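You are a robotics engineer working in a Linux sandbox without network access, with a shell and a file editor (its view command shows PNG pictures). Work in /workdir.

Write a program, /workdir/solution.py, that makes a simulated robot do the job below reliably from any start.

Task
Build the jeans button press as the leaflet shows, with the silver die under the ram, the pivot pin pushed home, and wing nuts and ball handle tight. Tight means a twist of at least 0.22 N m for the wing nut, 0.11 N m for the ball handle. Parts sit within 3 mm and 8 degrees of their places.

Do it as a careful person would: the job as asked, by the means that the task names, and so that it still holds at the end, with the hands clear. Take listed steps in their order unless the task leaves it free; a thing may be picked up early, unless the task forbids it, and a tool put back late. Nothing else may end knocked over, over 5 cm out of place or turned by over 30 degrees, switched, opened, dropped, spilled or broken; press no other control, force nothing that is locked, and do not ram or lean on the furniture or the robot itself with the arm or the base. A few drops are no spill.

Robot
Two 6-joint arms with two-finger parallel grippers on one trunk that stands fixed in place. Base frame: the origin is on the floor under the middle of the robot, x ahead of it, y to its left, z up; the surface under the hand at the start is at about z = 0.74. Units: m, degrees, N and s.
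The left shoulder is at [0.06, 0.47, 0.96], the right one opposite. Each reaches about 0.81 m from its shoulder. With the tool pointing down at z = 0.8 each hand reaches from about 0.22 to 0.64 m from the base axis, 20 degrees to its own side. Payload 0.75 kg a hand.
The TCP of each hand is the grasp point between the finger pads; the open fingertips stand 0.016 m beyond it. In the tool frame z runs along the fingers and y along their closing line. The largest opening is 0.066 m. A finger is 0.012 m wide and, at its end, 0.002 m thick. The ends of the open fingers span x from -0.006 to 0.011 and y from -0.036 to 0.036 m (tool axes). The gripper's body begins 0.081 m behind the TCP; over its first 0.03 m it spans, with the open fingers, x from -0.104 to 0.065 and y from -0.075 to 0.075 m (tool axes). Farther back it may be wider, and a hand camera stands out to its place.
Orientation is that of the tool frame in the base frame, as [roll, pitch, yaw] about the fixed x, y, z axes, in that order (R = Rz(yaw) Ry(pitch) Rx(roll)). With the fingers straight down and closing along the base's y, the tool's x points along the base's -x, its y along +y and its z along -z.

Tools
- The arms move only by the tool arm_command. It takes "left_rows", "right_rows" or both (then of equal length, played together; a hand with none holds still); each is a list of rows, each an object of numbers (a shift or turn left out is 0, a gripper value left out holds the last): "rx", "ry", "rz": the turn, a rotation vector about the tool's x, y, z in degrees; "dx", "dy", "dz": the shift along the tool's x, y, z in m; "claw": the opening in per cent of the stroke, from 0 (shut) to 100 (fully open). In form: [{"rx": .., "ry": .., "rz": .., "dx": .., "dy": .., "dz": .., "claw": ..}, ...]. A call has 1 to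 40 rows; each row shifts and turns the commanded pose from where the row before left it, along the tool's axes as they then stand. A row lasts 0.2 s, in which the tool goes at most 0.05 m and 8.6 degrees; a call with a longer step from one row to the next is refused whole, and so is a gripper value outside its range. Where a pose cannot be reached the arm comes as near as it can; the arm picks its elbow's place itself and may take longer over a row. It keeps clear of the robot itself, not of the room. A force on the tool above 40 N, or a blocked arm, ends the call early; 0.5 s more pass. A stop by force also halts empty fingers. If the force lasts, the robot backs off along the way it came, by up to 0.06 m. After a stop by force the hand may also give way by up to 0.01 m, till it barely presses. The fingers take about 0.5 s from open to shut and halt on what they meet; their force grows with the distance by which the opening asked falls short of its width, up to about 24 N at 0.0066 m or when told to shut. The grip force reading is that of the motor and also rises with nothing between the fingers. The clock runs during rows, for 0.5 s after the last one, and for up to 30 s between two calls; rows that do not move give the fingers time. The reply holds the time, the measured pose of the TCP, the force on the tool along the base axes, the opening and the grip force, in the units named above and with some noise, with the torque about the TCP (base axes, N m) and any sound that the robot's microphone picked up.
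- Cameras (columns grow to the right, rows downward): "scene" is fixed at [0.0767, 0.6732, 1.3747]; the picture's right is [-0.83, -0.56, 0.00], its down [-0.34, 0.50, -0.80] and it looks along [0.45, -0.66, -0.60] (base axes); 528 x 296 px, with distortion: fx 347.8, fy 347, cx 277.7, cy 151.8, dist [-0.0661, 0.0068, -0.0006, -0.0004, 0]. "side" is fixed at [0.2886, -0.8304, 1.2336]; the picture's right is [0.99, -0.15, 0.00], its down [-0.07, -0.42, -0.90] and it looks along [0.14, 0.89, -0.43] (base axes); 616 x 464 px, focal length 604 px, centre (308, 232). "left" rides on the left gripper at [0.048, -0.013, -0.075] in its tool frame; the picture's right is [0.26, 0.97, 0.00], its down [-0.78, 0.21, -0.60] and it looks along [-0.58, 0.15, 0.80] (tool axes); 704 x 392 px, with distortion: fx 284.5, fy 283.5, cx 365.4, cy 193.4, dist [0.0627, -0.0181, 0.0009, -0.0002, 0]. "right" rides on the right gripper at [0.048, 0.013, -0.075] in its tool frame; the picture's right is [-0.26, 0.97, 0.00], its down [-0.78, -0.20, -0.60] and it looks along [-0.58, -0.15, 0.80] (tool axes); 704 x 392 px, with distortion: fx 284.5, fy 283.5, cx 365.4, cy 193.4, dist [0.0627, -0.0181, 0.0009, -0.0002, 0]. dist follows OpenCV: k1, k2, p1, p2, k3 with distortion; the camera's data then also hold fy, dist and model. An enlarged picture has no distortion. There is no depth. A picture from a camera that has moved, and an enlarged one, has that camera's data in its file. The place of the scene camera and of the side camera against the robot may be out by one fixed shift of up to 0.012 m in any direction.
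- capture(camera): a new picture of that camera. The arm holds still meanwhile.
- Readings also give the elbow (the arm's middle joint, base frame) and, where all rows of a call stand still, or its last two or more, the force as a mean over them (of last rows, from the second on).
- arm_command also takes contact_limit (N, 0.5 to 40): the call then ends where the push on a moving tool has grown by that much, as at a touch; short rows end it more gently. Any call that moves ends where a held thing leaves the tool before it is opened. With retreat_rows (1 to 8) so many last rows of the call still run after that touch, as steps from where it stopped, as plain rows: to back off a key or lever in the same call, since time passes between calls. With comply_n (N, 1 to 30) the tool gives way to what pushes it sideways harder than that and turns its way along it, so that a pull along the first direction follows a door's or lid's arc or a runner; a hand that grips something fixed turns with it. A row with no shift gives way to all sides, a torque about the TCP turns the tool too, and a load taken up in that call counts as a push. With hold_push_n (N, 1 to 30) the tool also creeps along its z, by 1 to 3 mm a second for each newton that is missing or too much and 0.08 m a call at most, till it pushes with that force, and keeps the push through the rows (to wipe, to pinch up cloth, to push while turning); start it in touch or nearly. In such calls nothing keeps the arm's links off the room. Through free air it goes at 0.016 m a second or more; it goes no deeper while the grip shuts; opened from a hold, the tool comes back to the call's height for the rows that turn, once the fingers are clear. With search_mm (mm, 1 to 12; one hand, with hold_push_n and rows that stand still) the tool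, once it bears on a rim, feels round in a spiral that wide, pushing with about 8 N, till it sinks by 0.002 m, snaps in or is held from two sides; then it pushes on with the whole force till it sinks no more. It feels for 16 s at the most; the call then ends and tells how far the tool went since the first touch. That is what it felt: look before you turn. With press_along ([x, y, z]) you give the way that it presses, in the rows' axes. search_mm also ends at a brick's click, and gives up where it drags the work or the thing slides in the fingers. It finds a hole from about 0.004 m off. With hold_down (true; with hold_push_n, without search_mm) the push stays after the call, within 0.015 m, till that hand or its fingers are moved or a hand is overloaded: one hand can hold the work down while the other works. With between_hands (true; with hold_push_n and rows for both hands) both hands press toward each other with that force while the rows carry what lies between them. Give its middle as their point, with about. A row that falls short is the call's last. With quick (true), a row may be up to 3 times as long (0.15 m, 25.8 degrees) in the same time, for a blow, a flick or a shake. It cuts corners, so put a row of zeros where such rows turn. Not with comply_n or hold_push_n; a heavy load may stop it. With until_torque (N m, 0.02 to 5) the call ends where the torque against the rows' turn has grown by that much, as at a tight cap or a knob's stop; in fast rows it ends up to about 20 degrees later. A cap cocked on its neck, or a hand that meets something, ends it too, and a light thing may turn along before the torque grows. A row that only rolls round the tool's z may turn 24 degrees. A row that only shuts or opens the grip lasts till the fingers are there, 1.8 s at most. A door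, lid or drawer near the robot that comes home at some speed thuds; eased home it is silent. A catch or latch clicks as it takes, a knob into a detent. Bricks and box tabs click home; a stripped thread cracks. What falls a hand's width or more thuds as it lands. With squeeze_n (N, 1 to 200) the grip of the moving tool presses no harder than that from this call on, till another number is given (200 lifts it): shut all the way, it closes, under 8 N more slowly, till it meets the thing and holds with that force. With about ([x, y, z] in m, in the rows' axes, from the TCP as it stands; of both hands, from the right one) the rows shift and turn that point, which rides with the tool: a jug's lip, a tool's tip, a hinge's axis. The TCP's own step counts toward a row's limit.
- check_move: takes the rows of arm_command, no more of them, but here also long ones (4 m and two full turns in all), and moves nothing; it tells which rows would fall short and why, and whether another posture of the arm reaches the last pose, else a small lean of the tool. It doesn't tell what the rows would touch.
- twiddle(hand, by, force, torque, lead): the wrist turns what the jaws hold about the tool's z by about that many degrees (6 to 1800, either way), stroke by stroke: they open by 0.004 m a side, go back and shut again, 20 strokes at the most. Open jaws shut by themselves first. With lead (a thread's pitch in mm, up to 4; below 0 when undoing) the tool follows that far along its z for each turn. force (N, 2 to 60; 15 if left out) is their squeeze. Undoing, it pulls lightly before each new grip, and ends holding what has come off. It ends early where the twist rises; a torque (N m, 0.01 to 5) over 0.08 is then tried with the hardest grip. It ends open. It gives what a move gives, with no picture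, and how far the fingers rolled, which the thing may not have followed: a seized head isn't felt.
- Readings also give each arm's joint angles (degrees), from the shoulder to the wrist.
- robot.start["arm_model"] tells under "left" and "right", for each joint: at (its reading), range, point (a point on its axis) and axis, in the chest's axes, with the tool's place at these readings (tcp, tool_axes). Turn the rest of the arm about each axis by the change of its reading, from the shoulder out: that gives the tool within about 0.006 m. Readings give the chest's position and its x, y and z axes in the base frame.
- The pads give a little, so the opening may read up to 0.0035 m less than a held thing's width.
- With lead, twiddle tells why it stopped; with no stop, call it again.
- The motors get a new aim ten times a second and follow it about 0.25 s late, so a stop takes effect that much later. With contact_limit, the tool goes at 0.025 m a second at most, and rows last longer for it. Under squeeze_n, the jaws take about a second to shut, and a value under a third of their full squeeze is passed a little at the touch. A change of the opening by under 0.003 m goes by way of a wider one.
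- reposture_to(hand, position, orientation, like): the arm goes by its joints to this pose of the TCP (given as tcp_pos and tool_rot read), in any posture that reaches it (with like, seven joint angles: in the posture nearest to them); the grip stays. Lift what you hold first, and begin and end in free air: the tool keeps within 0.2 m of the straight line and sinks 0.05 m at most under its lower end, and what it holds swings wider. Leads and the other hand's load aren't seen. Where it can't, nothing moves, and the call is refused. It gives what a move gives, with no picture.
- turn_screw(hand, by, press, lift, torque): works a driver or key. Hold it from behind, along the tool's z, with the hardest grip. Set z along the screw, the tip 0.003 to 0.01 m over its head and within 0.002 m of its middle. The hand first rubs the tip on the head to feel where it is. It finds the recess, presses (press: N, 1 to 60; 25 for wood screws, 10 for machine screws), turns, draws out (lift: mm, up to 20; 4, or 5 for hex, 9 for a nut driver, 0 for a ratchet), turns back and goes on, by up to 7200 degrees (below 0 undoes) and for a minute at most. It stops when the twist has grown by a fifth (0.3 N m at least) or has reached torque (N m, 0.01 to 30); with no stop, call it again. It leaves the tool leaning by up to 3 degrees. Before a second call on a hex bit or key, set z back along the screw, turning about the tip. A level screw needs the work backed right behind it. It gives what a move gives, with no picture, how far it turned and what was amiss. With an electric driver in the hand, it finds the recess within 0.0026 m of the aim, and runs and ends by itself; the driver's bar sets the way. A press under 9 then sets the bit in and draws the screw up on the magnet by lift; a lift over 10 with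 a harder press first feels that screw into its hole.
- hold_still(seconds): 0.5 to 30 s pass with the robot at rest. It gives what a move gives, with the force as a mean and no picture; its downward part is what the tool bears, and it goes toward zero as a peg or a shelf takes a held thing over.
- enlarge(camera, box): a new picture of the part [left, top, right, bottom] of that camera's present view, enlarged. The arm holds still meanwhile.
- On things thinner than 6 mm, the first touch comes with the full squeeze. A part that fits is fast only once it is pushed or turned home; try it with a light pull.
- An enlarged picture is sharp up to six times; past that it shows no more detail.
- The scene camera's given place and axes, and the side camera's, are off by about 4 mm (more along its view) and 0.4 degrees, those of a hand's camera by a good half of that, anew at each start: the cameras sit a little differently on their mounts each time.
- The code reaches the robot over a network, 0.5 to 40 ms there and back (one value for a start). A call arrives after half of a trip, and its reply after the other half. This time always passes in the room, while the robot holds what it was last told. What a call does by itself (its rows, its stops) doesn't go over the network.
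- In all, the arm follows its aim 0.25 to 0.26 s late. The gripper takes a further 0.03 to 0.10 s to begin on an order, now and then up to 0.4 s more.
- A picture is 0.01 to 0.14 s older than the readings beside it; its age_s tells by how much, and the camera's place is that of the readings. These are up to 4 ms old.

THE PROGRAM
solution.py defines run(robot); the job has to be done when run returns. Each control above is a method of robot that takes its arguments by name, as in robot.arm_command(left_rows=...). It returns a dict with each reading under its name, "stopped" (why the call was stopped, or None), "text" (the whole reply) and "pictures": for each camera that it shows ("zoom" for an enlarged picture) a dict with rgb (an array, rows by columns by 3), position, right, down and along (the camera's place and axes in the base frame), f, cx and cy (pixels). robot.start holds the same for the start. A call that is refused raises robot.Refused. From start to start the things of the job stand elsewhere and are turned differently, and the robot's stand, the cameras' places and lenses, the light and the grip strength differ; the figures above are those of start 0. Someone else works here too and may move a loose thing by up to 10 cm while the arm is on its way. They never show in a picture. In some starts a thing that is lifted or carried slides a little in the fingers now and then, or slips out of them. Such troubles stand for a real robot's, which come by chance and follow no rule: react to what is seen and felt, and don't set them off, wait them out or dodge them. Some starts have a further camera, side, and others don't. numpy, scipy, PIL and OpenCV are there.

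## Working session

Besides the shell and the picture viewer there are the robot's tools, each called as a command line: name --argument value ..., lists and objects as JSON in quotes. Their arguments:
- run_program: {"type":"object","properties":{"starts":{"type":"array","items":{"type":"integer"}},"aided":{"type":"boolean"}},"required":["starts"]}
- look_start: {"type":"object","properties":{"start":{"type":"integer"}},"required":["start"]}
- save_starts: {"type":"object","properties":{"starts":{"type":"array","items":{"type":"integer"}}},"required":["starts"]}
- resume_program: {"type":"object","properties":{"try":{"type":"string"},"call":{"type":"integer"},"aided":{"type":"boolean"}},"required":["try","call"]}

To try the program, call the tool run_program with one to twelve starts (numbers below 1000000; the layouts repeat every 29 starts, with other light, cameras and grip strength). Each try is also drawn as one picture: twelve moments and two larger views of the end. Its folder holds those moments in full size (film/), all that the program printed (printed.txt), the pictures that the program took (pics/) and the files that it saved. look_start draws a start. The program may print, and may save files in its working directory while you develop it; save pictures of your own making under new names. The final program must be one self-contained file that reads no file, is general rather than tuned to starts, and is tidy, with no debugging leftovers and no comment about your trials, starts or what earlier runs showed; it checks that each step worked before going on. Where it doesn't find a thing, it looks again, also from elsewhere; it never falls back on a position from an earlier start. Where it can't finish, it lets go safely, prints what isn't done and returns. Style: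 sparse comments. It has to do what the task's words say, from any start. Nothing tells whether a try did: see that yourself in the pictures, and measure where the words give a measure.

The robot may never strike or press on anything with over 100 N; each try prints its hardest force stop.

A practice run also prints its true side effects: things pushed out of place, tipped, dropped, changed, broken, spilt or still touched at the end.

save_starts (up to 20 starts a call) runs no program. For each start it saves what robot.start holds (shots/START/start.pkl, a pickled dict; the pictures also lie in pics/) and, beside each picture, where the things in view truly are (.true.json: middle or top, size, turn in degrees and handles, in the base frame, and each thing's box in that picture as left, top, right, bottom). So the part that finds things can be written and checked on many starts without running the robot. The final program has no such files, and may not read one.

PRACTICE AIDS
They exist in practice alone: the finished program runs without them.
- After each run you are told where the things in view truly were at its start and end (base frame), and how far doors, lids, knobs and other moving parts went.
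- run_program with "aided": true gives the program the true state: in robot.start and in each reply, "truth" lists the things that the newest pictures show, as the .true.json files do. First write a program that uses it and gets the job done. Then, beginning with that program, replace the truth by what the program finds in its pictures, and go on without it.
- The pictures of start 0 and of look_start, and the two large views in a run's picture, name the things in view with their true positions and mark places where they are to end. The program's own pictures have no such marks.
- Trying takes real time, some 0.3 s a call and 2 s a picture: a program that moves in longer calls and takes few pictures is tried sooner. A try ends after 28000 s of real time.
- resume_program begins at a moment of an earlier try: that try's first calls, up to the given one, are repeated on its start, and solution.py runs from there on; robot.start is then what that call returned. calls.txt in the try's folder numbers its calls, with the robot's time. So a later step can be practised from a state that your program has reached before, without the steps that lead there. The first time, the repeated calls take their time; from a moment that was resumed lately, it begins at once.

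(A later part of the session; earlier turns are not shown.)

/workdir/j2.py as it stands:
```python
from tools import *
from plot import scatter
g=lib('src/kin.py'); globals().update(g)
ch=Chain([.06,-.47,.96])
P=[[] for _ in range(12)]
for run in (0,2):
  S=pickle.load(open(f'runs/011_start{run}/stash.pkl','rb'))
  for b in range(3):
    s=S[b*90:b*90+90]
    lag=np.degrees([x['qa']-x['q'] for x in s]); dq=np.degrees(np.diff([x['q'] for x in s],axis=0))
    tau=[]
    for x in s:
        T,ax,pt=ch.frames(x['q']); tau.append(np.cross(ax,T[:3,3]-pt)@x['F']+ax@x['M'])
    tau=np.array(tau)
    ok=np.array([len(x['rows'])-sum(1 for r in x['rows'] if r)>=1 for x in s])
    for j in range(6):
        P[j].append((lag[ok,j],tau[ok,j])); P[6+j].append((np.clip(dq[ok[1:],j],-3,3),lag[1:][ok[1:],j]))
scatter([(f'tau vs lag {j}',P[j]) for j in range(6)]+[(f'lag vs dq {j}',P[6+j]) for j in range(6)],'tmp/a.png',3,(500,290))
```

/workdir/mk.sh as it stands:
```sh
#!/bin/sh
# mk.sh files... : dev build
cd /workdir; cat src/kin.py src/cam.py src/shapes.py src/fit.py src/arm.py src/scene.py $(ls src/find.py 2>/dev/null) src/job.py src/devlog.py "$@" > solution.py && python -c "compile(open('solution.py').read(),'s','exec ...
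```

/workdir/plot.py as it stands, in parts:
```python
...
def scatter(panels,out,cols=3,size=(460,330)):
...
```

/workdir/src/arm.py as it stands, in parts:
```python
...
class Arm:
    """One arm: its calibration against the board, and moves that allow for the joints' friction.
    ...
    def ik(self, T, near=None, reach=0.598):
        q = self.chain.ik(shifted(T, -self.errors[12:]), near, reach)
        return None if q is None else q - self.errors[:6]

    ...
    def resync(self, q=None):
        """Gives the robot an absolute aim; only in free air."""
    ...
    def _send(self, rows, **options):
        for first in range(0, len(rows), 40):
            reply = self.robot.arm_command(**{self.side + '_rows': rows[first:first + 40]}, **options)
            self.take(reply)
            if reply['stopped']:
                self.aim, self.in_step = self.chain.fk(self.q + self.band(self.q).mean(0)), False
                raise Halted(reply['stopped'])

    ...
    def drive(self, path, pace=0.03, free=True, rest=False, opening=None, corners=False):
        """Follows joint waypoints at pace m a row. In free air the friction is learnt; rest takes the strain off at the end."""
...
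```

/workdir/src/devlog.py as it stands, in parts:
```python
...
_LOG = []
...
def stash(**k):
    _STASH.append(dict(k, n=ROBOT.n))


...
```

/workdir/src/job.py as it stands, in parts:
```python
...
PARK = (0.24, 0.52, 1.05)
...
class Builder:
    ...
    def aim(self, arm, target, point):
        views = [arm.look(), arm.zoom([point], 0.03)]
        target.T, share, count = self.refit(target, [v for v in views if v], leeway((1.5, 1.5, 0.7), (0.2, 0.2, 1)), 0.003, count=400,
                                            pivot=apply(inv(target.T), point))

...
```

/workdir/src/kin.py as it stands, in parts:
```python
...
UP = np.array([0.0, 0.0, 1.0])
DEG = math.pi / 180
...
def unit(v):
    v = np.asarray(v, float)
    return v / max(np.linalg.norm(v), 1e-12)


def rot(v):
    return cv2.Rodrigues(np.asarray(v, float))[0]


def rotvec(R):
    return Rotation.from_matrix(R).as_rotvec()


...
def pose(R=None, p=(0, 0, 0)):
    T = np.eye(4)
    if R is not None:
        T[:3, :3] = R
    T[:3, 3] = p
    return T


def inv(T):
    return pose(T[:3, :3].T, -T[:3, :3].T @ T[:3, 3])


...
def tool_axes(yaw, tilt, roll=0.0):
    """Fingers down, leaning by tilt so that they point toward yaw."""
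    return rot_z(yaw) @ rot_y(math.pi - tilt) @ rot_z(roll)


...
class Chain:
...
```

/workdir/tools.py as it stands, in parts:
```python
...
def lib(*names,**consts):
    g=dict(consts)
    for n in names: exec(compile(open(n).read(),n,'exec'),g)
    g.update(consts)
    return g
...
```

View /workdir/tmp/a.png

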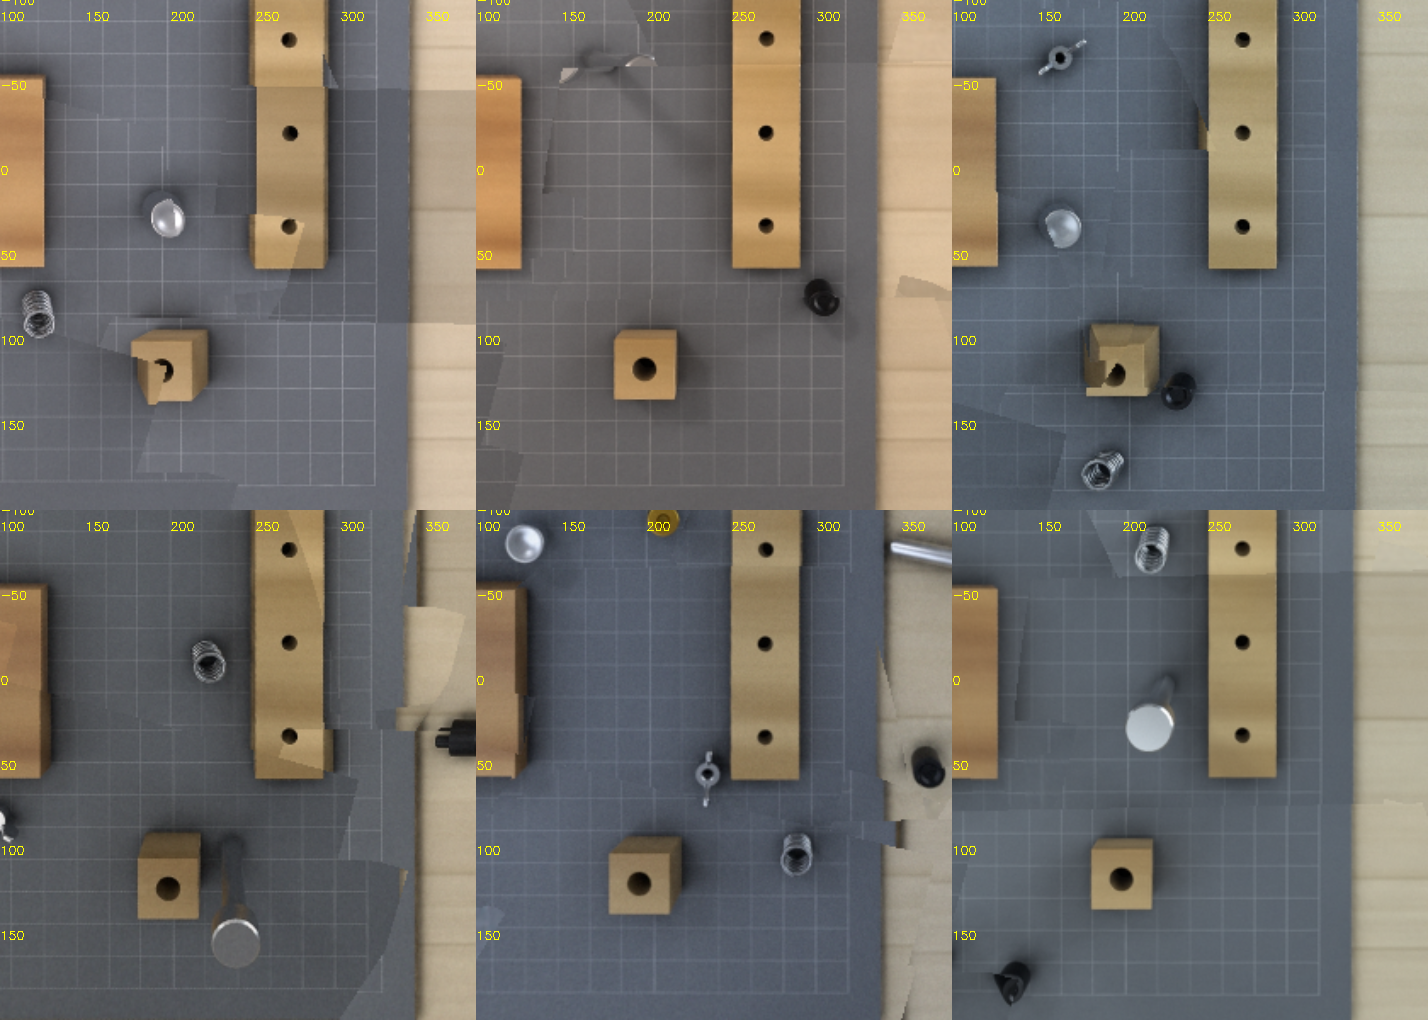

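```bash
cd /workdir && sed -i "s/    s=S\[b\*90:b\*90+90\]/    s=[x for x in S[b*90:b*90+90] if x['qa'] is not None]/" j2.py && python j2.py
```

```text
(no output)
```

View /workdir/tmp/a.png

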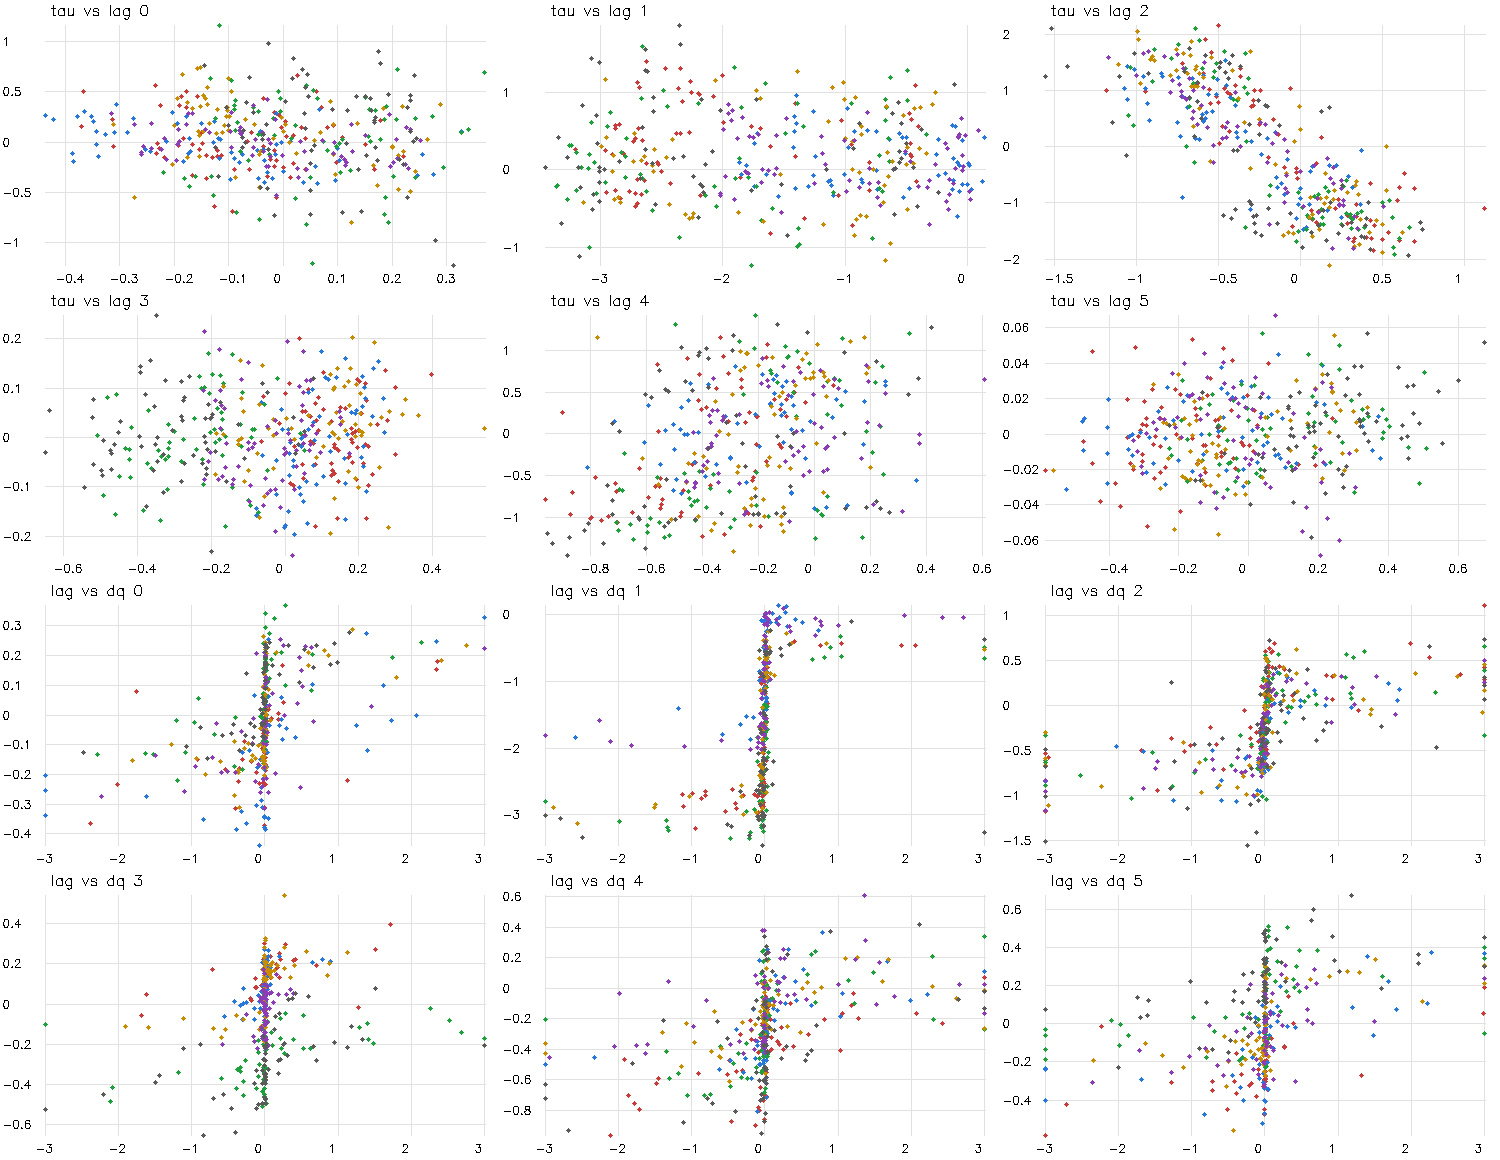

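```bash
cd /workdir && cat > j3.py <<'EOF'
from tools import *
from plot import scatter
g=lib('src/kin.py'); globals().update(g)
np.set_printoptions(precision=2,suppress=True,linewidth=220)
ch=Chain([.06,-.47,.96])
P=[]
for run in (0,2):
  S=pickle.load(open(f'runs/011_start{run}/stash.pkl','rb'))
  for b in range(2):
    s=S[b*90:b*90+90]
    lag=np.degrees([x['qa']-x['q'] for x in s])[1:]; dq=np.degrees(np.diff([x['q'] for x in s],axis=0)); da=np.degrees(np.diff([x['qa'] for x in s],axis=0))
    z=np.array([len(x['rows'])-sum(1 for r in x['rows'] if r) for x in s])[1:]; n=np.array([sum(1 for r in x['rows'] if r) for x in s])[1:]
    if run==0 and b==0:
        for i in np.nonzero((abs(dq[:,2])>.5))[0]: print(i+1,n[i],z[i],'da',da[i,[1,2,4]],'dq',dq[i,[1,2,4]],'lag',lag[i,[1,2,4]],'| da',da[i,[0,3,5]],'lag',lag[i,[0,3,5]])
    m=(abs(dq[:,2])>.3)&(abs(dq[:,4])>.3)&(z>0)
    P.append((f'{run} {b} lag2 vs lag4',[(lag[m&(dq[:,2]*a>0)&(dq[:,4]*c>0),2],lag[m&(dq[:,2]*a>0)&(dq[:,4]*c>0),4]) for a in(1,-1) for c in (1,-1)]))
    m=(abs(dq[:,2])>.3)&(abs(dq[:,1])>.2)&(z>0)
    P.append((f'lag2 vs lag1',[(lag[m&(dq[:,2]*a>0)&(dq[:,1]*c>0),2],lag[m&(dq[:,2]*a>0)&(dq[:,1]*c>0),1]) for a in(1,-1) for c in (1,-1)]))
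    P.append((f'lag0, lag2 vs time (moving)',[(np.nonzero(dq[:,j]*a>.2)[0],lag[dq[:,j]*a>.2,j]) for j in (0,2) for a in (1,-1)]))
scatter(P,'tmp/a.png',3,(480,250))
EOF
python j3.py
```

```text
1 1 1 da [-3.58  3.31  0.22] dq [-1.12  1.98  0.09] lag [-2.88  0.69 -0.32] | da [-1.9   1.33 -2.48] lag [ 0.08 -0.02 -0.01]
5 4 1 da [ 0.46 -0.65  0.17] dq [ 0.4  -0.56 -0.06] lag [-0.41 -0.72 -0.32] | da [-0.55  0.39 -0.73] lag [-0.09  0.13 -0.15]
6 1 1 da [ 2.   -1.7  -0.32] dq [ 2.06 -1.47 -0.33] lag [-0.46 -0.94 -0.3 ] | da [-0.44  0.3  -0.56] lag [-0.18  0.22 -0.3 ]
7 4 2 da [-1.7   3.95 -2.26] dq [ 0.02  2.66 -1.86] lag [-2.18  0.34 -0.71] | da [-0.41  0.23 -0.46] lag [-0.22  0.25 -0.37]
10 1 1 da [ 0.8   1.01 -1.82] dq [-0.01  1.28 -1.92] lag [-1.61 -0.05 -0.47] | da [-0.26  0.15 -0.29] lag [-0.15  0.17 -0.27]
14 1 2 da [ 0.32 -1.35  1.03] dq [-0.05 -1.27  1.03] lag [-1.04 -0.37 -0.41] | da [ 0.02  0.01 -0.01] lag [-0.11  0.21 -0.33]
15 4 1 da [ 0.14  1.54 -1.7 ] dq [ 0.05  0.84 -1.48] lag [-0.94  0.34 -0.62] | da [-0.95  0.68 -1.26] lag [-0.15  0.19 -0.31]
17 1 1 da [ 2.45 -3.66  1.21] dq [ 1.86 -2.95  1.06] lag [-0.47 -0.58 -0.17] | da [-0.08  0.08 -0.13] lag [-0.12  0.13 -0.24]
22 1 0 da [-0.65  3.84 -3.15] dq [ 0.02  2.73 -2.46] lag [-2.86  0.65 -0.73] | da [ 2.37 -1.77  3.26] lag [ 0.15 -0.09  0.11]
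23 4 2 da [-0.37  0.6  -0.23] dq [-0.4   0.92 -0.48] lag [-2.83  0.32 -0.48] | da [-0.08  0.05 -0.1 ] lag [-0.01  0.08 -0.08]
26 1 2 da [-0.72 -1.69  2.38] dq [-0.99 -0.66  2.42] lag [-2.68 -0.43 -0.23] | da [-2.52  1.87 -3.44] lag [-0.37  0.4  -0.58]
27 1 2 da [ 0.2  -1.03  0.83] dq [-0.02 -1.02  0.81] lag [-2.47 -0.45 -0.21] | da [ 0.36 -0.26  0.48] lag [-0.02  0.14 -0.11]
28 4 1 da [ 0.71 -1.16  0.45] dq [-0.06 -1.09  0.34] lag [-1.69 -0.51 -0.1 ] | da [ 0.43 -0.31  0.57] lag [0.17 0.02 0.14]
29 4 2 da [ 0.1  -0.48  0.38] dq [ 0.02 -0.74  0.59] lag [-1.61 -0.25 -0.31] | da [-0.1   0.07 -0.13] lag [ 0.02  0.08 -0.  ]
30 1 0 da [ 2.24 -3.7   1.46] dq [ 0.88 -3.22  1.36] lag [-0.25 -0.73 -0.21] | da [-0.63  0.43 -0.81] lag [-0.27  0.31 -0.4 ]
31 4 0 da [ 1.58 -0.75 -0.84] dq [ 1.67 -0.9  -0.43] lag [-0.34 -0.58 -0.61] | da [ 0.49 -0.34  0.63] lag [0.11 0.02 0.06]
33 1 0 da [-2.47  3.22 -0.75] dq [ 0.04  1.86 -0.45] lag [-2.99  0.93 -0.89] | da [-0.25  0.17 -0.32] lag [-0.17  0.25 -0.3 ]
38 4 2 da [-0.62  2.93 -2.31] dq [-0.81  3.   -1.72] lag [-2.65  0.42 -0.79] | da [-0.56  0.41 -0.76] lag [-0.19  0.22 -0.35]
40 1 0 da [ 4.   -7.9   3.92] dq [ 1.54 -6.54  3.18] lag [-0.18 -1.03  0.04] | da [-1.52  0.99 -1.87] lag [-0.07  0.22 -0.22]
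41 1 2 da [-3.64  5.82 -2.09] dq [-1.12  4.5  -1.46] lag [-2.69  0.29 -0.59] | da [-2.18  1.56 -2.91] lag [-0.23  0.27 -0.42]
42 1 2 da [-1.46  3.83 -2.47] dq [-0.95  3.   -2.11] lag [-3.2   1.12 -0.96] | da [ 2.72 -1.84  3.46] lag [0.15 0.05 0.06]
51 1 0 da [ 0.05 -0.78  0.73] dq [ 0.02 -0.98  0.83] lag [-2.15 -0.46 -0.21] | da [-0.42  0.28 -0.53] lag [-0.36  0.31 -0.55]
52 4 0 da [-0.7   3.01 -2.29] dq [-0.02  1.78 -1.62] lag [-2.83  0.76 -0.87] | da [-0.55  0.45 -0.81] lag [-0.37  0.4  -0.59]
56 1 0 da [ 0.98  3.13 -4.08] dq [ 0.01  2.49 -3.32] lag [-1.72  0.61 -0.98] | da [-0.93  0.82 -1.45] lag [-0.33  0.42 -0.56]
57 1 1 da [ 2.33 -2.79  0.46] dq [ 1.04 -1.68 -0.19] lag [-0.43 -0.5  -0.33] | da [ 0.26 -0.22  0.39] lag [-0.09  0.22 -0.19]
59 4 1 da [ 0.69 -3.15  2.45] dq [ 0.75 -3.12  2.07] lag [-0.46 -0.54 -0.17] | da [ 0.2  -0.18  0.32] lag [0.04 0.03 0.  ]
60 1 0 da [ 0.03 -0.83  0.8 ] dq [ 0.07 -0.81  0.82] lag [-0.51 -0.56 -0.18] | da [ 0.33 -0.25  0.46] lag [ 0.11 -0.02  0.03]
62 1 1 da [-0.82  1.7  -0.88] dq [ 0.04  0.93 -0.38] lag [-1.33  0.06 -0.55] | da [ 0.16 -0.11  0.2 ] lag [ 0.03  0.04 -0.07]
75 1 1 da [ 0.98 -5.91  4.92] dq [-0.06 -5.27  4.74] lag [-0.95 -1.18  0.07] | da [ 0.94 -0.64  1.2 ] lag [-0.22  0.17 -0.27]
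76 1 1 da [-2.57  3.96 -1.39] dq [-0.81  2.24 -0.45] lag [-2.71  0.53 -0.87] | da [-0.03  0.01 -0.02] lag [-0.23  0.18 -0.29]
81 4 1 da [-2.24  4.13 -1.89] dq [-0.87  3.33 -1.78] lag [-2.76  0.5  -0.76] | da [-0.34  0.23 -0.43] lag [-0.31  0.3  -0.45]
87 4 0 da [ 0.04 -0.04  0.  ] dq [-0.05  0.62 -0.17] lag [-2.48  0.08 -0.56] | da [ 0.06 -0.04  0.08] lag [-0.14  0.2  -0.24]
```

View /workdir/tmp/a.png

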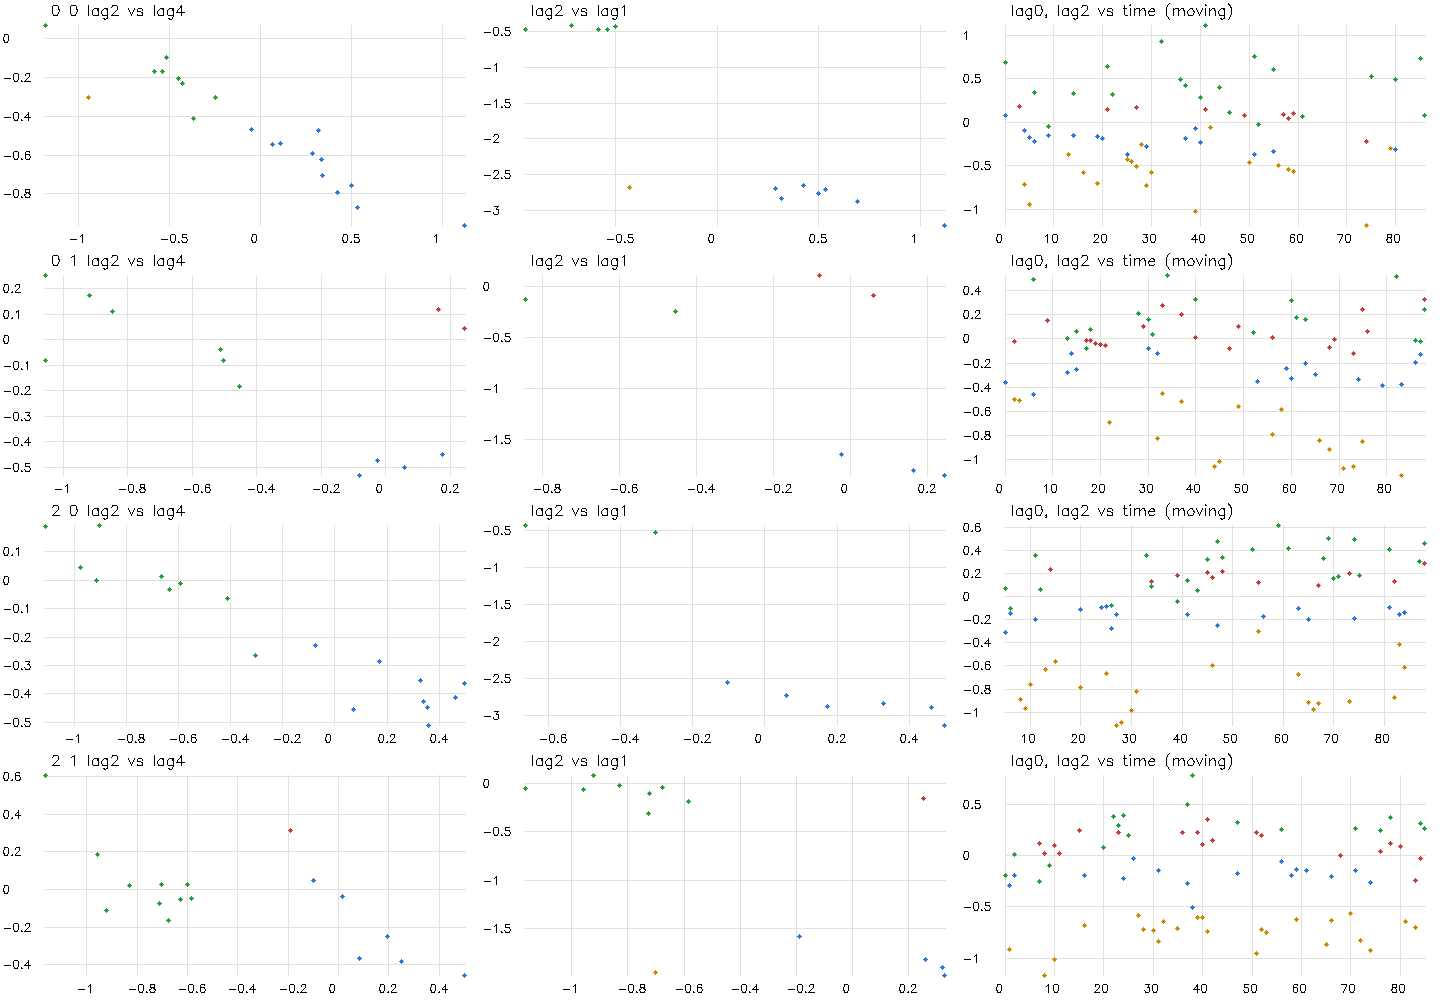

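```bash
cd /workdir && cat > exp/e9.py <<'EOF'


def main(robot):
    arms = [Arm(robot, s) for s in ('left', 'right')]
    for arm in arms:
        arm.resync()
        arm.drive([arm.ik(pose(tool_axes(0.3 * arm.sign, 0), np.multiply(PARK, (1, arm.sign, 1))))])
    arm = arms[1]
    arm.resync(arm.ik(pose(tool_axes(40 * DEG, 30 * DEG), (0.50, -0.10, 0.98))))
    print(robot.last['text'])
    r = unit(np.array([.44, .37, 0])); t = np.cross(UP, r)
    def step(tag, d=np.zeros(3), w=np.zeros(3), n=1, z=3):
        rows = []
        for j in range(n):
            T = pose(rot(w / n) @ arm.aim[:3, :3], arm.aim[:3, 3] + d / n); s = inv(arm.aim) @ T
            rows.append(dict(zip(('dx', 'dy', 'dz', 'rx', 'ry', 'rz'), np.r_[s[:3, 3], np.degrees(rotvec(s[:3, :3]))].tolist()))); arm.aim = T
        q = arm.q
        arm._send(rows + [{}] * z)
        qa = arm.chain.ik(arm.aim, arm.q)
        _LOG.append(f'{tag:8s} dq ' + ' '.join(f'{x:6.2f}' for x in np.degrees(arm.q - q)) + '  lag ' + ' '.join(f'{x:6.2f}' for x in np.degrees(qa - arm.q)))
    for name, a in (('t', t), ('r', r)):
        for s in [.5] * 8 + [-.5] * 10 + [2] * 4 + [-2] * 4 + [25, 0, 0, .5, .5, -25, 0, -.5, 10, 10, -10, -10]:
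            step(f'{name}{s}', a * s / 1000)
        step(name + '25/10', a * .025, n=10); step(name + '-25/10', -a * .025, n=10)
    for s in [.1] * 6 + [-.1] * 8 + [1, 1, -1, -1, 5, -5]:
        step(f'yaw{s}', w=UP * s * DEG)
EOF
./mk.sh exp/e9.py
```

```text
(no output)
```

run_program --starts '[0]' --aided true

```text
start 0: the program ran to its end; ended at 149 s after 105 calls; force stops 0; side effects: none; picture: runs/012_start0/film.png
truly, at the start (base frame, m): press frame middle [0.456, -0.292, 0.831], turned 91.0 degrees; washer middle [0.322, 0.075, 0.755], turned -90.0 degrees; washer middle [0.322, 0.025, 0.755], turned -90.0 degrees; button die middle [0.568, 0.231, 0.759], turned 135.0 degrees; rivet die middle [0.408, 0.153, 0.759], turned 6.0 degrees; eyelet die middle [0.286, -0.073, 0.759], turned -98.0 degrees; return spring middle [0.535, 0.317, 0.759], turned 120.0 degrees; press ram middle [0.35, 0.357, 0.783], turned 77.0 degrees; press lever middle [0.614, -0.109, 0.756], turned -105.0 degrees; pivot pin middle [0.378, -0.21, 0.754], turned -90.0 degrees; wing nut middle [0.329, 0.139, 0.755], turned 107.0 degrees; wing nut middle [0.581, 0.037, 0.755], turned 42.0 degrees; ball handle middle [0.613, -0.348, 0.763], turned 122.0 degrees; press base middle [0.479, -0.02, 0.765], turned -90.0 degrees; grey project board middle [0.482, -0.02, 0.758], turned -90.0 degrees
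truly, at the end (base frame, m): press frame middle [0.456, -0.292, 0.831], turned 91.0 degrees; washer middle [0.322, 0.075, 0.755], turned -90.0 degrees; washer middle [0.322, 0.025, 0.755], turned -90.0 degrees; button die middle [0.568, 0.231, 0.759], turned 135.0 degrees; rivet die middle [0.408, 0.153, 0.759], turned 6.0 degrees; eyelet die middle [0.286, -0.073, 0.759], turned -98.0 degrees; return spring middle [0.535, 0.317, 0.759], turned 120.0 degrees; press ram middle [0.35, 0.357, 0.783], turned 77.0 degrees; press lever middle [0.614, -0.109, 0.756], turned -105.0 degrees; pivot pin middle [0.378, -0.21, 0.754], turned -90.0 degrees; wing nut middle [0.329, 0.139, 0.755], turned 107.0 degrees; wing nut middle [0.581, 0.037, 0.755], turned 42.0 degrees; ball handle middle [0.613, -0.348, 0.763], turned 122.0 degrees; press base middle [0.479, -0.02, 0.765], turned -90.0 degrees; grey project board middle [0.482, -0.02, 0.758], turned -90.0 degrees; button press leaflet middle [0.815, 0.003, 0.873], turned -91.0 degrees
clock: 11.0
left_tcp_pos: [0.2397, 0.5203, 1.0482]
left_tool_rot: [-180.0, 0.0, -162.4]
left_force: [2.0, -0.9, 1.5]
left_ft_torque: [0.01, 0.05, -0.01]
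left_gripper_width: 0.066
left_gripper_force: 0.0
left_joint angles: [-15.7, -33.0, 0.0, 122.2, 0.0, 90.8, 1.9]
left_elbow: [-0.049, 0.4388, 1.2438]
right_tcp_pos: [0.4985, -0.1056, 0.9882]
right_tool_rot: [180.0, 30.5, -140.5]
right_force: [-2.8, -2.5, 0.2]
right_ft_torque: [-0.08, 0.1, -0.02]
right_gripper_width: 0.066
right_gripper_force: 0.1
right_joint angles: [39.8, 23.4, 0.0, 76.5, -0.3, 49.7, 0.4]
right_elbow: [0.1931, -0.359, 1.2121]
chest position: [0.0, 0.0001, 0.9599]
chest axes: [[1.0, 0.0001, 0.0], [-0.0001, 1.0, 0.0], [0.0, 0.0, 1.0]]
```

```bash
cd /workdir && cat runs/012_start0/notes.txt
```

```text
t0.5     dq   0.12   0.09  -0.15  -0.13  -0.32   0.01  lag   0.07  -0.29  -0.86   0.30  -0.08  -0.28
t0.5     dq   0.02   0.12  -0.10   0.00  -0.01   0.01  lag   0.11  -0.41  -0.76   0.25  -0.07  -0.21
t0.5     dq   0.01   0.05  -0.11  -0.01   0.03   0.01  lag   0.15  -0.46  -0.66   0.22  -0.10  -0.14
t0.5     dq   0.03   0.01  -0.03   0.00  -0.04  -0.03  lag   0.18  -0.47  -0.63   0.18  -0.06  -0.03
t0.5     dq   0.20   0.02  -0.07  -0.08   0.03   0.12  lag   0.04  -0.48  -0.56   0.21  -0.09  -0.07
t0.5     dq   0.08  -0.00  -0.01  -0.11   0.00   0.17  lag   0.03  -0.48  -0.55   0.28  -0.09  -0.16
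t0.5     dq   0.07   0.01   0.00  -0.01  -0.01   0.08  lag   0.02  -0.49  -0.55   0.25  -0.08  -0.16
t0.5     dq   0.10   0.02   0.00  -0.08   0.01   0.12  lag  -0.02  -0.50  -0.56   0.28  -0.09  -0.20
t-0.5    dq   0.01   0.02  -0.01   0.00  -0.01   0.00  lag  -0.09  -0.52  -0.55   0.32  -0.09  -0.28
t-0.5    dq  -0.00   0.01   0.00   0.00  -0.00   0.00  lag  -0.15  -0.53  -0.55   0.37  -0.08  -0.36
t-0.5    dq  -0.01   0.02  -0.00   0.00  -0.01   0.04  lag  -0.21  -0.55  -0.55   0.41  -0.07  -0.48
t-0.5    dq  -0.01   0.01   0.00  -0.00  -0.01  -0.00  lag  -0.25  -0.56  -0.55   0.45  -0.06  -0.56
t-0.5    dq  -0.12   0.02   0.01   0.10  -0.01  -0.22  lag  -0.20  -0.58  -0.56   0.40  -0.05  -0.41
t-0.5    dq  -0.01   0.02  -0.04  -0.00   0.03  -0.00  lag  -0.25  -0.61  -0.52   0.44  -0.08  -0.49
t-0.5    dq  -0.01   0.01   0.00   0.00  -0.00   0.04  lag  -0.30  -0.62  -0.52   0.48  -0.07  -0.61
t-0.5    dq  -0.01   0.01  -0.00  -0.00   0.02  -0.00  lag  -0.35  -0.63  -0.52   0.53  -0.09  -0.68
t-0.5    dq  -0.12   0.00  -0.05   0.10  -0.01  -0.23  lag  -0.29  -0.63  -0.47   0.47  -0.08  -0.54
t-0.5    dq  -0.01   0.01  -0.01   0.01  -0.01  -0.01  lag  -0.34  -0.64  -0.46   0.50  -0.08  -0.61
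t2       dq  -0.01   0.01  -0.01  -0.00  -0.01  -0.00  lag  -0.09  -0.65  -0.45   0.33  -0.07  -0.29
t2       dq   0.07   0.02  -0.01  -0.03  -0.01   0.09  lag   0.09  -0.67  -0.44   0.19  -0.06  -0.05
t2       dq   0.19   0.02  -0.03  -0.18   0.03   0.29  lag   0.14  -0.68  -0.41   0.20  -0.09  -0.03
t2       dq   0.36   0.05  -0.03  -0.20  -0.03   0.46  lag   0.02  -0.72  -0.39   0.24  -0.06  -0.17
t-2      dq  -0.01   0.03  -0.02   0.01   0.00  -0.01  lag  -0.21  -0.75  -0.36   0.40  -0.06  -0.48
t-2      dq  -0.15  -0.02  -0.00   0.09   0.01  -0.20  lag  -0.30  -0.74  -0.35   0.47  -0.08  -0.61
t-2      dq  -0.35   0.01  -0.03   0.23  -0.01  -0.52  lag  -0.19  -0.75  -0.32   0.41  -0.07  -0.41
t-2      dq  -0.18   0.06  -0.05   0.15   0.01  -0.23  lag  -0.25  -0.81  -0.27   0.44  -0.07  -0.50
t25      dq   2.85  -0.02  -0.02  -2.00  -0.00   3.72  lag  -0.05  -0.68  -0.44   0.31   0.05  -0.25
t0       dq   0.01   0.01  -0.01   0.00  -0.01   0.00  lag  -0.06  -0.69  -0.43   0.31   0.06  -0.25
t0       dq   0.01   0.01  -0.05   0.00   0.05   0.00  lag  -0.07  -0.70  -0.38   0.31   0.01  -0.25
t0.5     dq   0.08  -0.02   0.04  -0.08   0.02   0.11  lag  -0.09  -0.68  -0.43   0.35  -0.01  -0.29
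t0.5     dq   0.05   0.02  -0.03  -0.03   0.04   0.08  lag  -0.08  -0.70  -0.41   0.33  -0.04  -0.29
t-25     dq  -2.82   0.03  -0.01   1.96  -0.01  -3.70  lag  -0.31  -0.85  -0.21   0.50  -0.16  -0.56
t0       dq  -0.01   0.01   0.02   0.00  -0.00   0.04  lag  -0.30  -0.86  -0.22   0.50  -0.16  -0.60
t-0.5    dq  -0.03   0.01   0.00   0.05  -0.01  -0.03  lag  -0.34  -0.87  -0.23   0.49  -0.16  -0.65
t10      dq   0.83   0.01   0.02  -0.58  -0.00   1.09  lag   0.06  -0.87  -0.26   0.22  -0.14  -0.16
t10      dq   1.14   0.00  -0.02  -0.84   0.01   1.47  lag   0.13  -0.81  -0.33   0.21  -0.09  -0.04
t-10     dq  -0.96  -0.00   0.01   0.74  -0.01  -1.26  lag  -0.13  -0.86  -0.26   0.32  -0.14  -0.37
t-10     dq  -1.24   0.00   0.02   0.80  -0.01  -1.64  lag  -0.11  -0.88  -0.26   0.37  -0.15  -0.32
t25/10   dq   2.75   0.01   0.02  -1.92   0.02   3.60  lag   0.19  -0.77  -0.47   0.16  -0.04   0.04
t-25/10  dq  -2.53   0.05  -0.06   1.79   0.00  -3.32  lag  -0.33  -0.94  -0.22   0.49  -0.17  -0.61
r0.5     dq  -0.09   0.04   0.02   0.05  -0.02  -0.15  lag  -0.23  -0.88  -0.40   0.44  -0.09  -0.45
r0.5     dq  -0.01   0.01  -0.01  -0.00  -0.01  -0.00  lag  -0.23  -0.78  -0.55   0.44  -0.02  -0.45
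r0.5     dq   0.00  -0.01   0.03   0.00  -0.09   0.00  lag  -0.23  -0.67  -0.75   0.44   0.13  -0.45
r0.5     dq  -0.00   0.04  -0.11  -0.00   0.08  -0.00  lag  -0.22  -0.60  -0.80   0.44   0.11  -0.45
r0.5     dq  -0.01  -0.03  -0.29   0.05   0.02  -0.02  lag  -0.21  -0.47  -0.67   0.39   0.15  -0.42
r0.5     dq  -0.01   0.06  -0.09  -0.00   0.02  -0.00  lag  -0.20  -0.43  -0.75   0.39   0.19  -0.42
r0.5     dq  -0.04   0.28  -0.38   0.01   0.13  -0.02  lag  -0.16  -0.60  -0.53   0.38   0.12  -0.40
r0.5     dq  -0.01   0.00  -0.03  -0.00  -0.02  -0.00  lag  -0.15  -0.50  -0.67   0.39   0.21  -0.39
r-0.5    dq  -0.01   0.05  -0.09  -0.00   0.07  -0.00  lag  -0.14  -0.65  -0.41   0.39   0.07  -0.39
r-0.5    dq  -0.00   0.02   0.01   0.00  -0.01   0.00  lag  -0.14  -0.77  -0.26   0.39   0.02  -0.39
r-0.5    dq  -0.01  -0.01   0.06   0.00   0.00   0.04  lag  -0.13  -0.87  -0.15   0.39  -0.04  -0.43
r-0.5    dq   0.01  -0.03   0.08   0.00   0.02   0.00  lag  -0.14  -0.94  -0.06   0.39  -0.13  -0.43
r-0.5    dq  -0.00  -0.00   0.05  -0.00  -0.00  -0.00  lag  -0.13  -1.05   0.06   0.39  -0.19  -0.43
r-0.5    dq  -0.01   0.02   0.01  -0.00  -0.01  -0.00  lag  -0.12  -1.17   0.21   0.39  -0.24  -0.43
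r-0.5    dq   0.00   0.01   0.03   0.00   0.03   0.00  lag  -0.13  -1.28   0.35   0.39  -0.33  -0.43
r-0.5    dq  -0.01   0.02   0.43  -0.00  -0.12  -0.00  lag  -0.12  -1.40   0.08   0.39  -0.27  -0.43
r-0.5    dq   0.00  -0.00   0.05   0.00   0.01   0.00  lag  -0.12  -1.50   0.20   0.39  -0.34  -0.43
r-0.5    dq   0.00  -0.05   0.19   0.00  -0.01   0.00  lag  -0.12  -1.55   0.17   0.39  -0.39  -0.43
r2       dq   0.01   0.01   0.01   0.00  -0.00   0.00  lag  -0.13  -1.14  -0.49   0.39  -0.15  -0.43
r2       dq  -0.01   0.04  -0.27  -0.01  -0.03  -0.05  lag  -0.13  -0.77  -0.88   0.39   0.12  -0.39
r2       dq   0.02   0.02  -0.62   0.00   0.13   0.01  lag  -0.14  -0.38  -0.93   0.39   0.24  -0.39
r2       dq   0.02   0.29  -0.36   0.00   0.07   0.01  lag  -0.16  -0.25  -1.24   0.38   0.43  -0.40
r-2      dq  -0.01   0.02  -0.04  -0.00   0.03  -0.00  lag  -0.15  -0.69  -0.52   0.38   0.15  -0.39
r-2      dq  -0.01   0.01   0.17  -0.00  -0.01  -0.00  lag  -0.14  -1.11  -0.04   0.39  -0.09  -0.39
r-2      dq   0.00  -0.06   0.72   0.00  -0.00   0.00  lag  -0.15  -1.47  -0.10   0.39  -0.33  -0.39
r-2      dq   0.02   0.04   0.48   0.00  -0.29   0.01  lag  -0.16  -1.92   0.07   0.38  -0.29  -0.40
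r25      dq  -0.01   3.58  -7.49   0.00   2.81   0.03  lag  -0.15  -0.15  -1.09   0.38   0.20  -0.42
r0       dq  -0.00   0.03  -0.07  -0.00   0.01  -0.00  lag  -0.14  -0.18  -1.02   0.38   0.19  -0.42
r0       dq  -0.00   0.01  -0.04  -0.00  -0.01  -0.00  lag  -0.14  -0.19  -0.98   0.38   0.20  -0.42
r0.5     dq  -0.01   0.23  -0.22  -0.00   0.08  -0.00  lag  -0.13  -0.31  -0.94   0.38   0.20  -0.41
r0.5     dq  -0.01   0.27  -0.56  -0.00   0.26  -0.00  lag  -0.12  -0.47  -0.56   0.38   0.01  -0.41
r-25     dq  -0.01  -3.50   8.18   0.00  -2.80   0.01  lag  -0.12  -2.35  -0.05   0.39  -0.52  -0.43
r0       dq   0.00  -0.04   0.05  -0.00  -0.02  -0.04  lag  -0.12  -2.31  -0.09   0.39  -0.50  -0.39
r-0.5    dq   0.01  -0.04   0.03   0.00   0.00   0.00  lag  -0.13  -2.37   0.03   0.39  -0.56  -0.39
r10      dq   0.03  -0.00  -2.54   0.00   0.66   0.01  lag  -0.16  -0.29  -0.76   0.38   0.02  -0.39
r10      dq   0.07   1.99  -3.23  -0.06   1.24   0.04  lag  -0.22  -0.11  -1.04   0.44   0.13  -0.43
r-10     dq   0.03   0.03   2.18  -0.03  -0.76   0.03  lag  -0.26  -2.30   0.30   0.47  -0.47  -0.46
r-10     dq  -0.01  -1.83   3.43  -0.00  -1.18   0.00  lag  -0.25  -2.55   0.20   0.47  -0.53  -0.47
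r25/10   dq  -0.05   3.04  -7.53   0.08   2.58  -0.05  lag  -0.20  -0.23  -0.95   0.38   0.20  -0.40
r-25/10  dq  -0.02  -3.12   7.90  -0.00  -2.84   0.00  lag  -0.19  -2.47  -0.17   0.39  -0.26  -0.42
yaw0.1   dq  -0.00  -0.03   0.02  -0.00  -0.03  -0.00  lag  -0.22  -2.43  -0.19   0.48  -0.24  -0.58
yaw0.1   dq  -0.00  -0.04   0.05  -0.00  -0.03  -0.00  lag  -0.24  -2.39  -0.24   0.56  -0.21  -0.74
yaw0.1   dq  -0.18  -0.05  -0.01   0.71   0.13  -0.89  lag  -0.07  -2.34  -0.23  -0.06  -0.34  -0.00
yaw0.1   dq  -0.02  -0.02  -0.05   0.01   0.06  -0.01  lag  -0.08  -2.32  -0.18   0.01  -0.39  -0.15
yaw0.1   dq  -0.01  -0.02  -0.08   0.02   0.01  -0.06  lag  -0.09  -2.30  -0.10   0.08  -0.40  -0.25
yaw0.1   dq  -0.01  -0.03  -0.03  -0.00   0.02  -0.00  lag  -0.11  -2.27  -0.07   0.16  -0.41  -0.41
yaw-0.1  dq  -0.01   0.03  -0.09   0.00   0.02   0.04  lag  -0.07  -2.29   0.02   0.08  -0.44  -0.29
yaw-0.1  dq  -0.01  -0.03  -0.01  -0.00  -0.02  -0.00  lag  -0.04  -2.26   0.03  -0.01  -0.42  -0.12
yaw-0.1  dq  -0.03  -0.07   0.01   0.05   0.02  -0.03  lag   0.01  -2.19   0.01  -0.14  -0.44   0.06
yaw-0.1  dq  -0.01  -0.02  -0.04  -0.00   0.01  -0.00  lag   0.04  -2.18   0.05  -0.23  -0.46   0.23
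yaw-0.1  dq   0.00  -0.05   0.02   0.00   0.03   0.00  lag   0.05  -2.13   0.03  -0.32  -0.49   0.38
yaw-0.1  dq   0.03   0.00  -0.00  -0.68  -0.05   0.77  lag   0.04  -2.13   0.04   0.28  -0.44  -0.22
yaw-0.1  dq   0.01  -0.04   0.03   0.00   0.00   0.00  lag   0.05  -2.09   0.00   0.19  -0.44  -0.07
yaw-0.1  dq   0.04  -0.01  -0.01  -0.01   0.01   0.02  lag   0.04  -2.08   0.01   0.12  -0.45   0.07
yaw1     dq  -0.04  -0.01  -0.02   1.00  -0.03  -1.39  lag  -0.15  -2.07   0.03  -0.02  -0.41  -0.14
yaw1     dq  -0.06  -0.02  -0.00   0.40   0.02  -1.23  lag  -0.31  -2.04   0.01   0.43  -0.40  -0.50
yaw-1    dq   0.01  -0.04   0.24  -0.17  -0.40   0.81  lag  -0.10  -2.01  -0.21  -0.25  -0.03   0.29
yaw-1    dq  -0.00  -0.04  -0.01  -0.93   0.31   1.39  lag   0.13  -1.98  -0.19  -0.18  -0.35   0.50
yaw5     dq  -0.91  -0.00  -0.07   4.29   0.08  -7.58  lag  -0.09  -1.88  -0.26  -0.20  -0.17   0.11
yaw-5    dq   0.94  -0.01   0.04  -4.43  -0.17   7.97  lag   0.10  -1.97  -0.16  -0.04  -0.26   0.11
[105] cpu 1.03 clock 149
```

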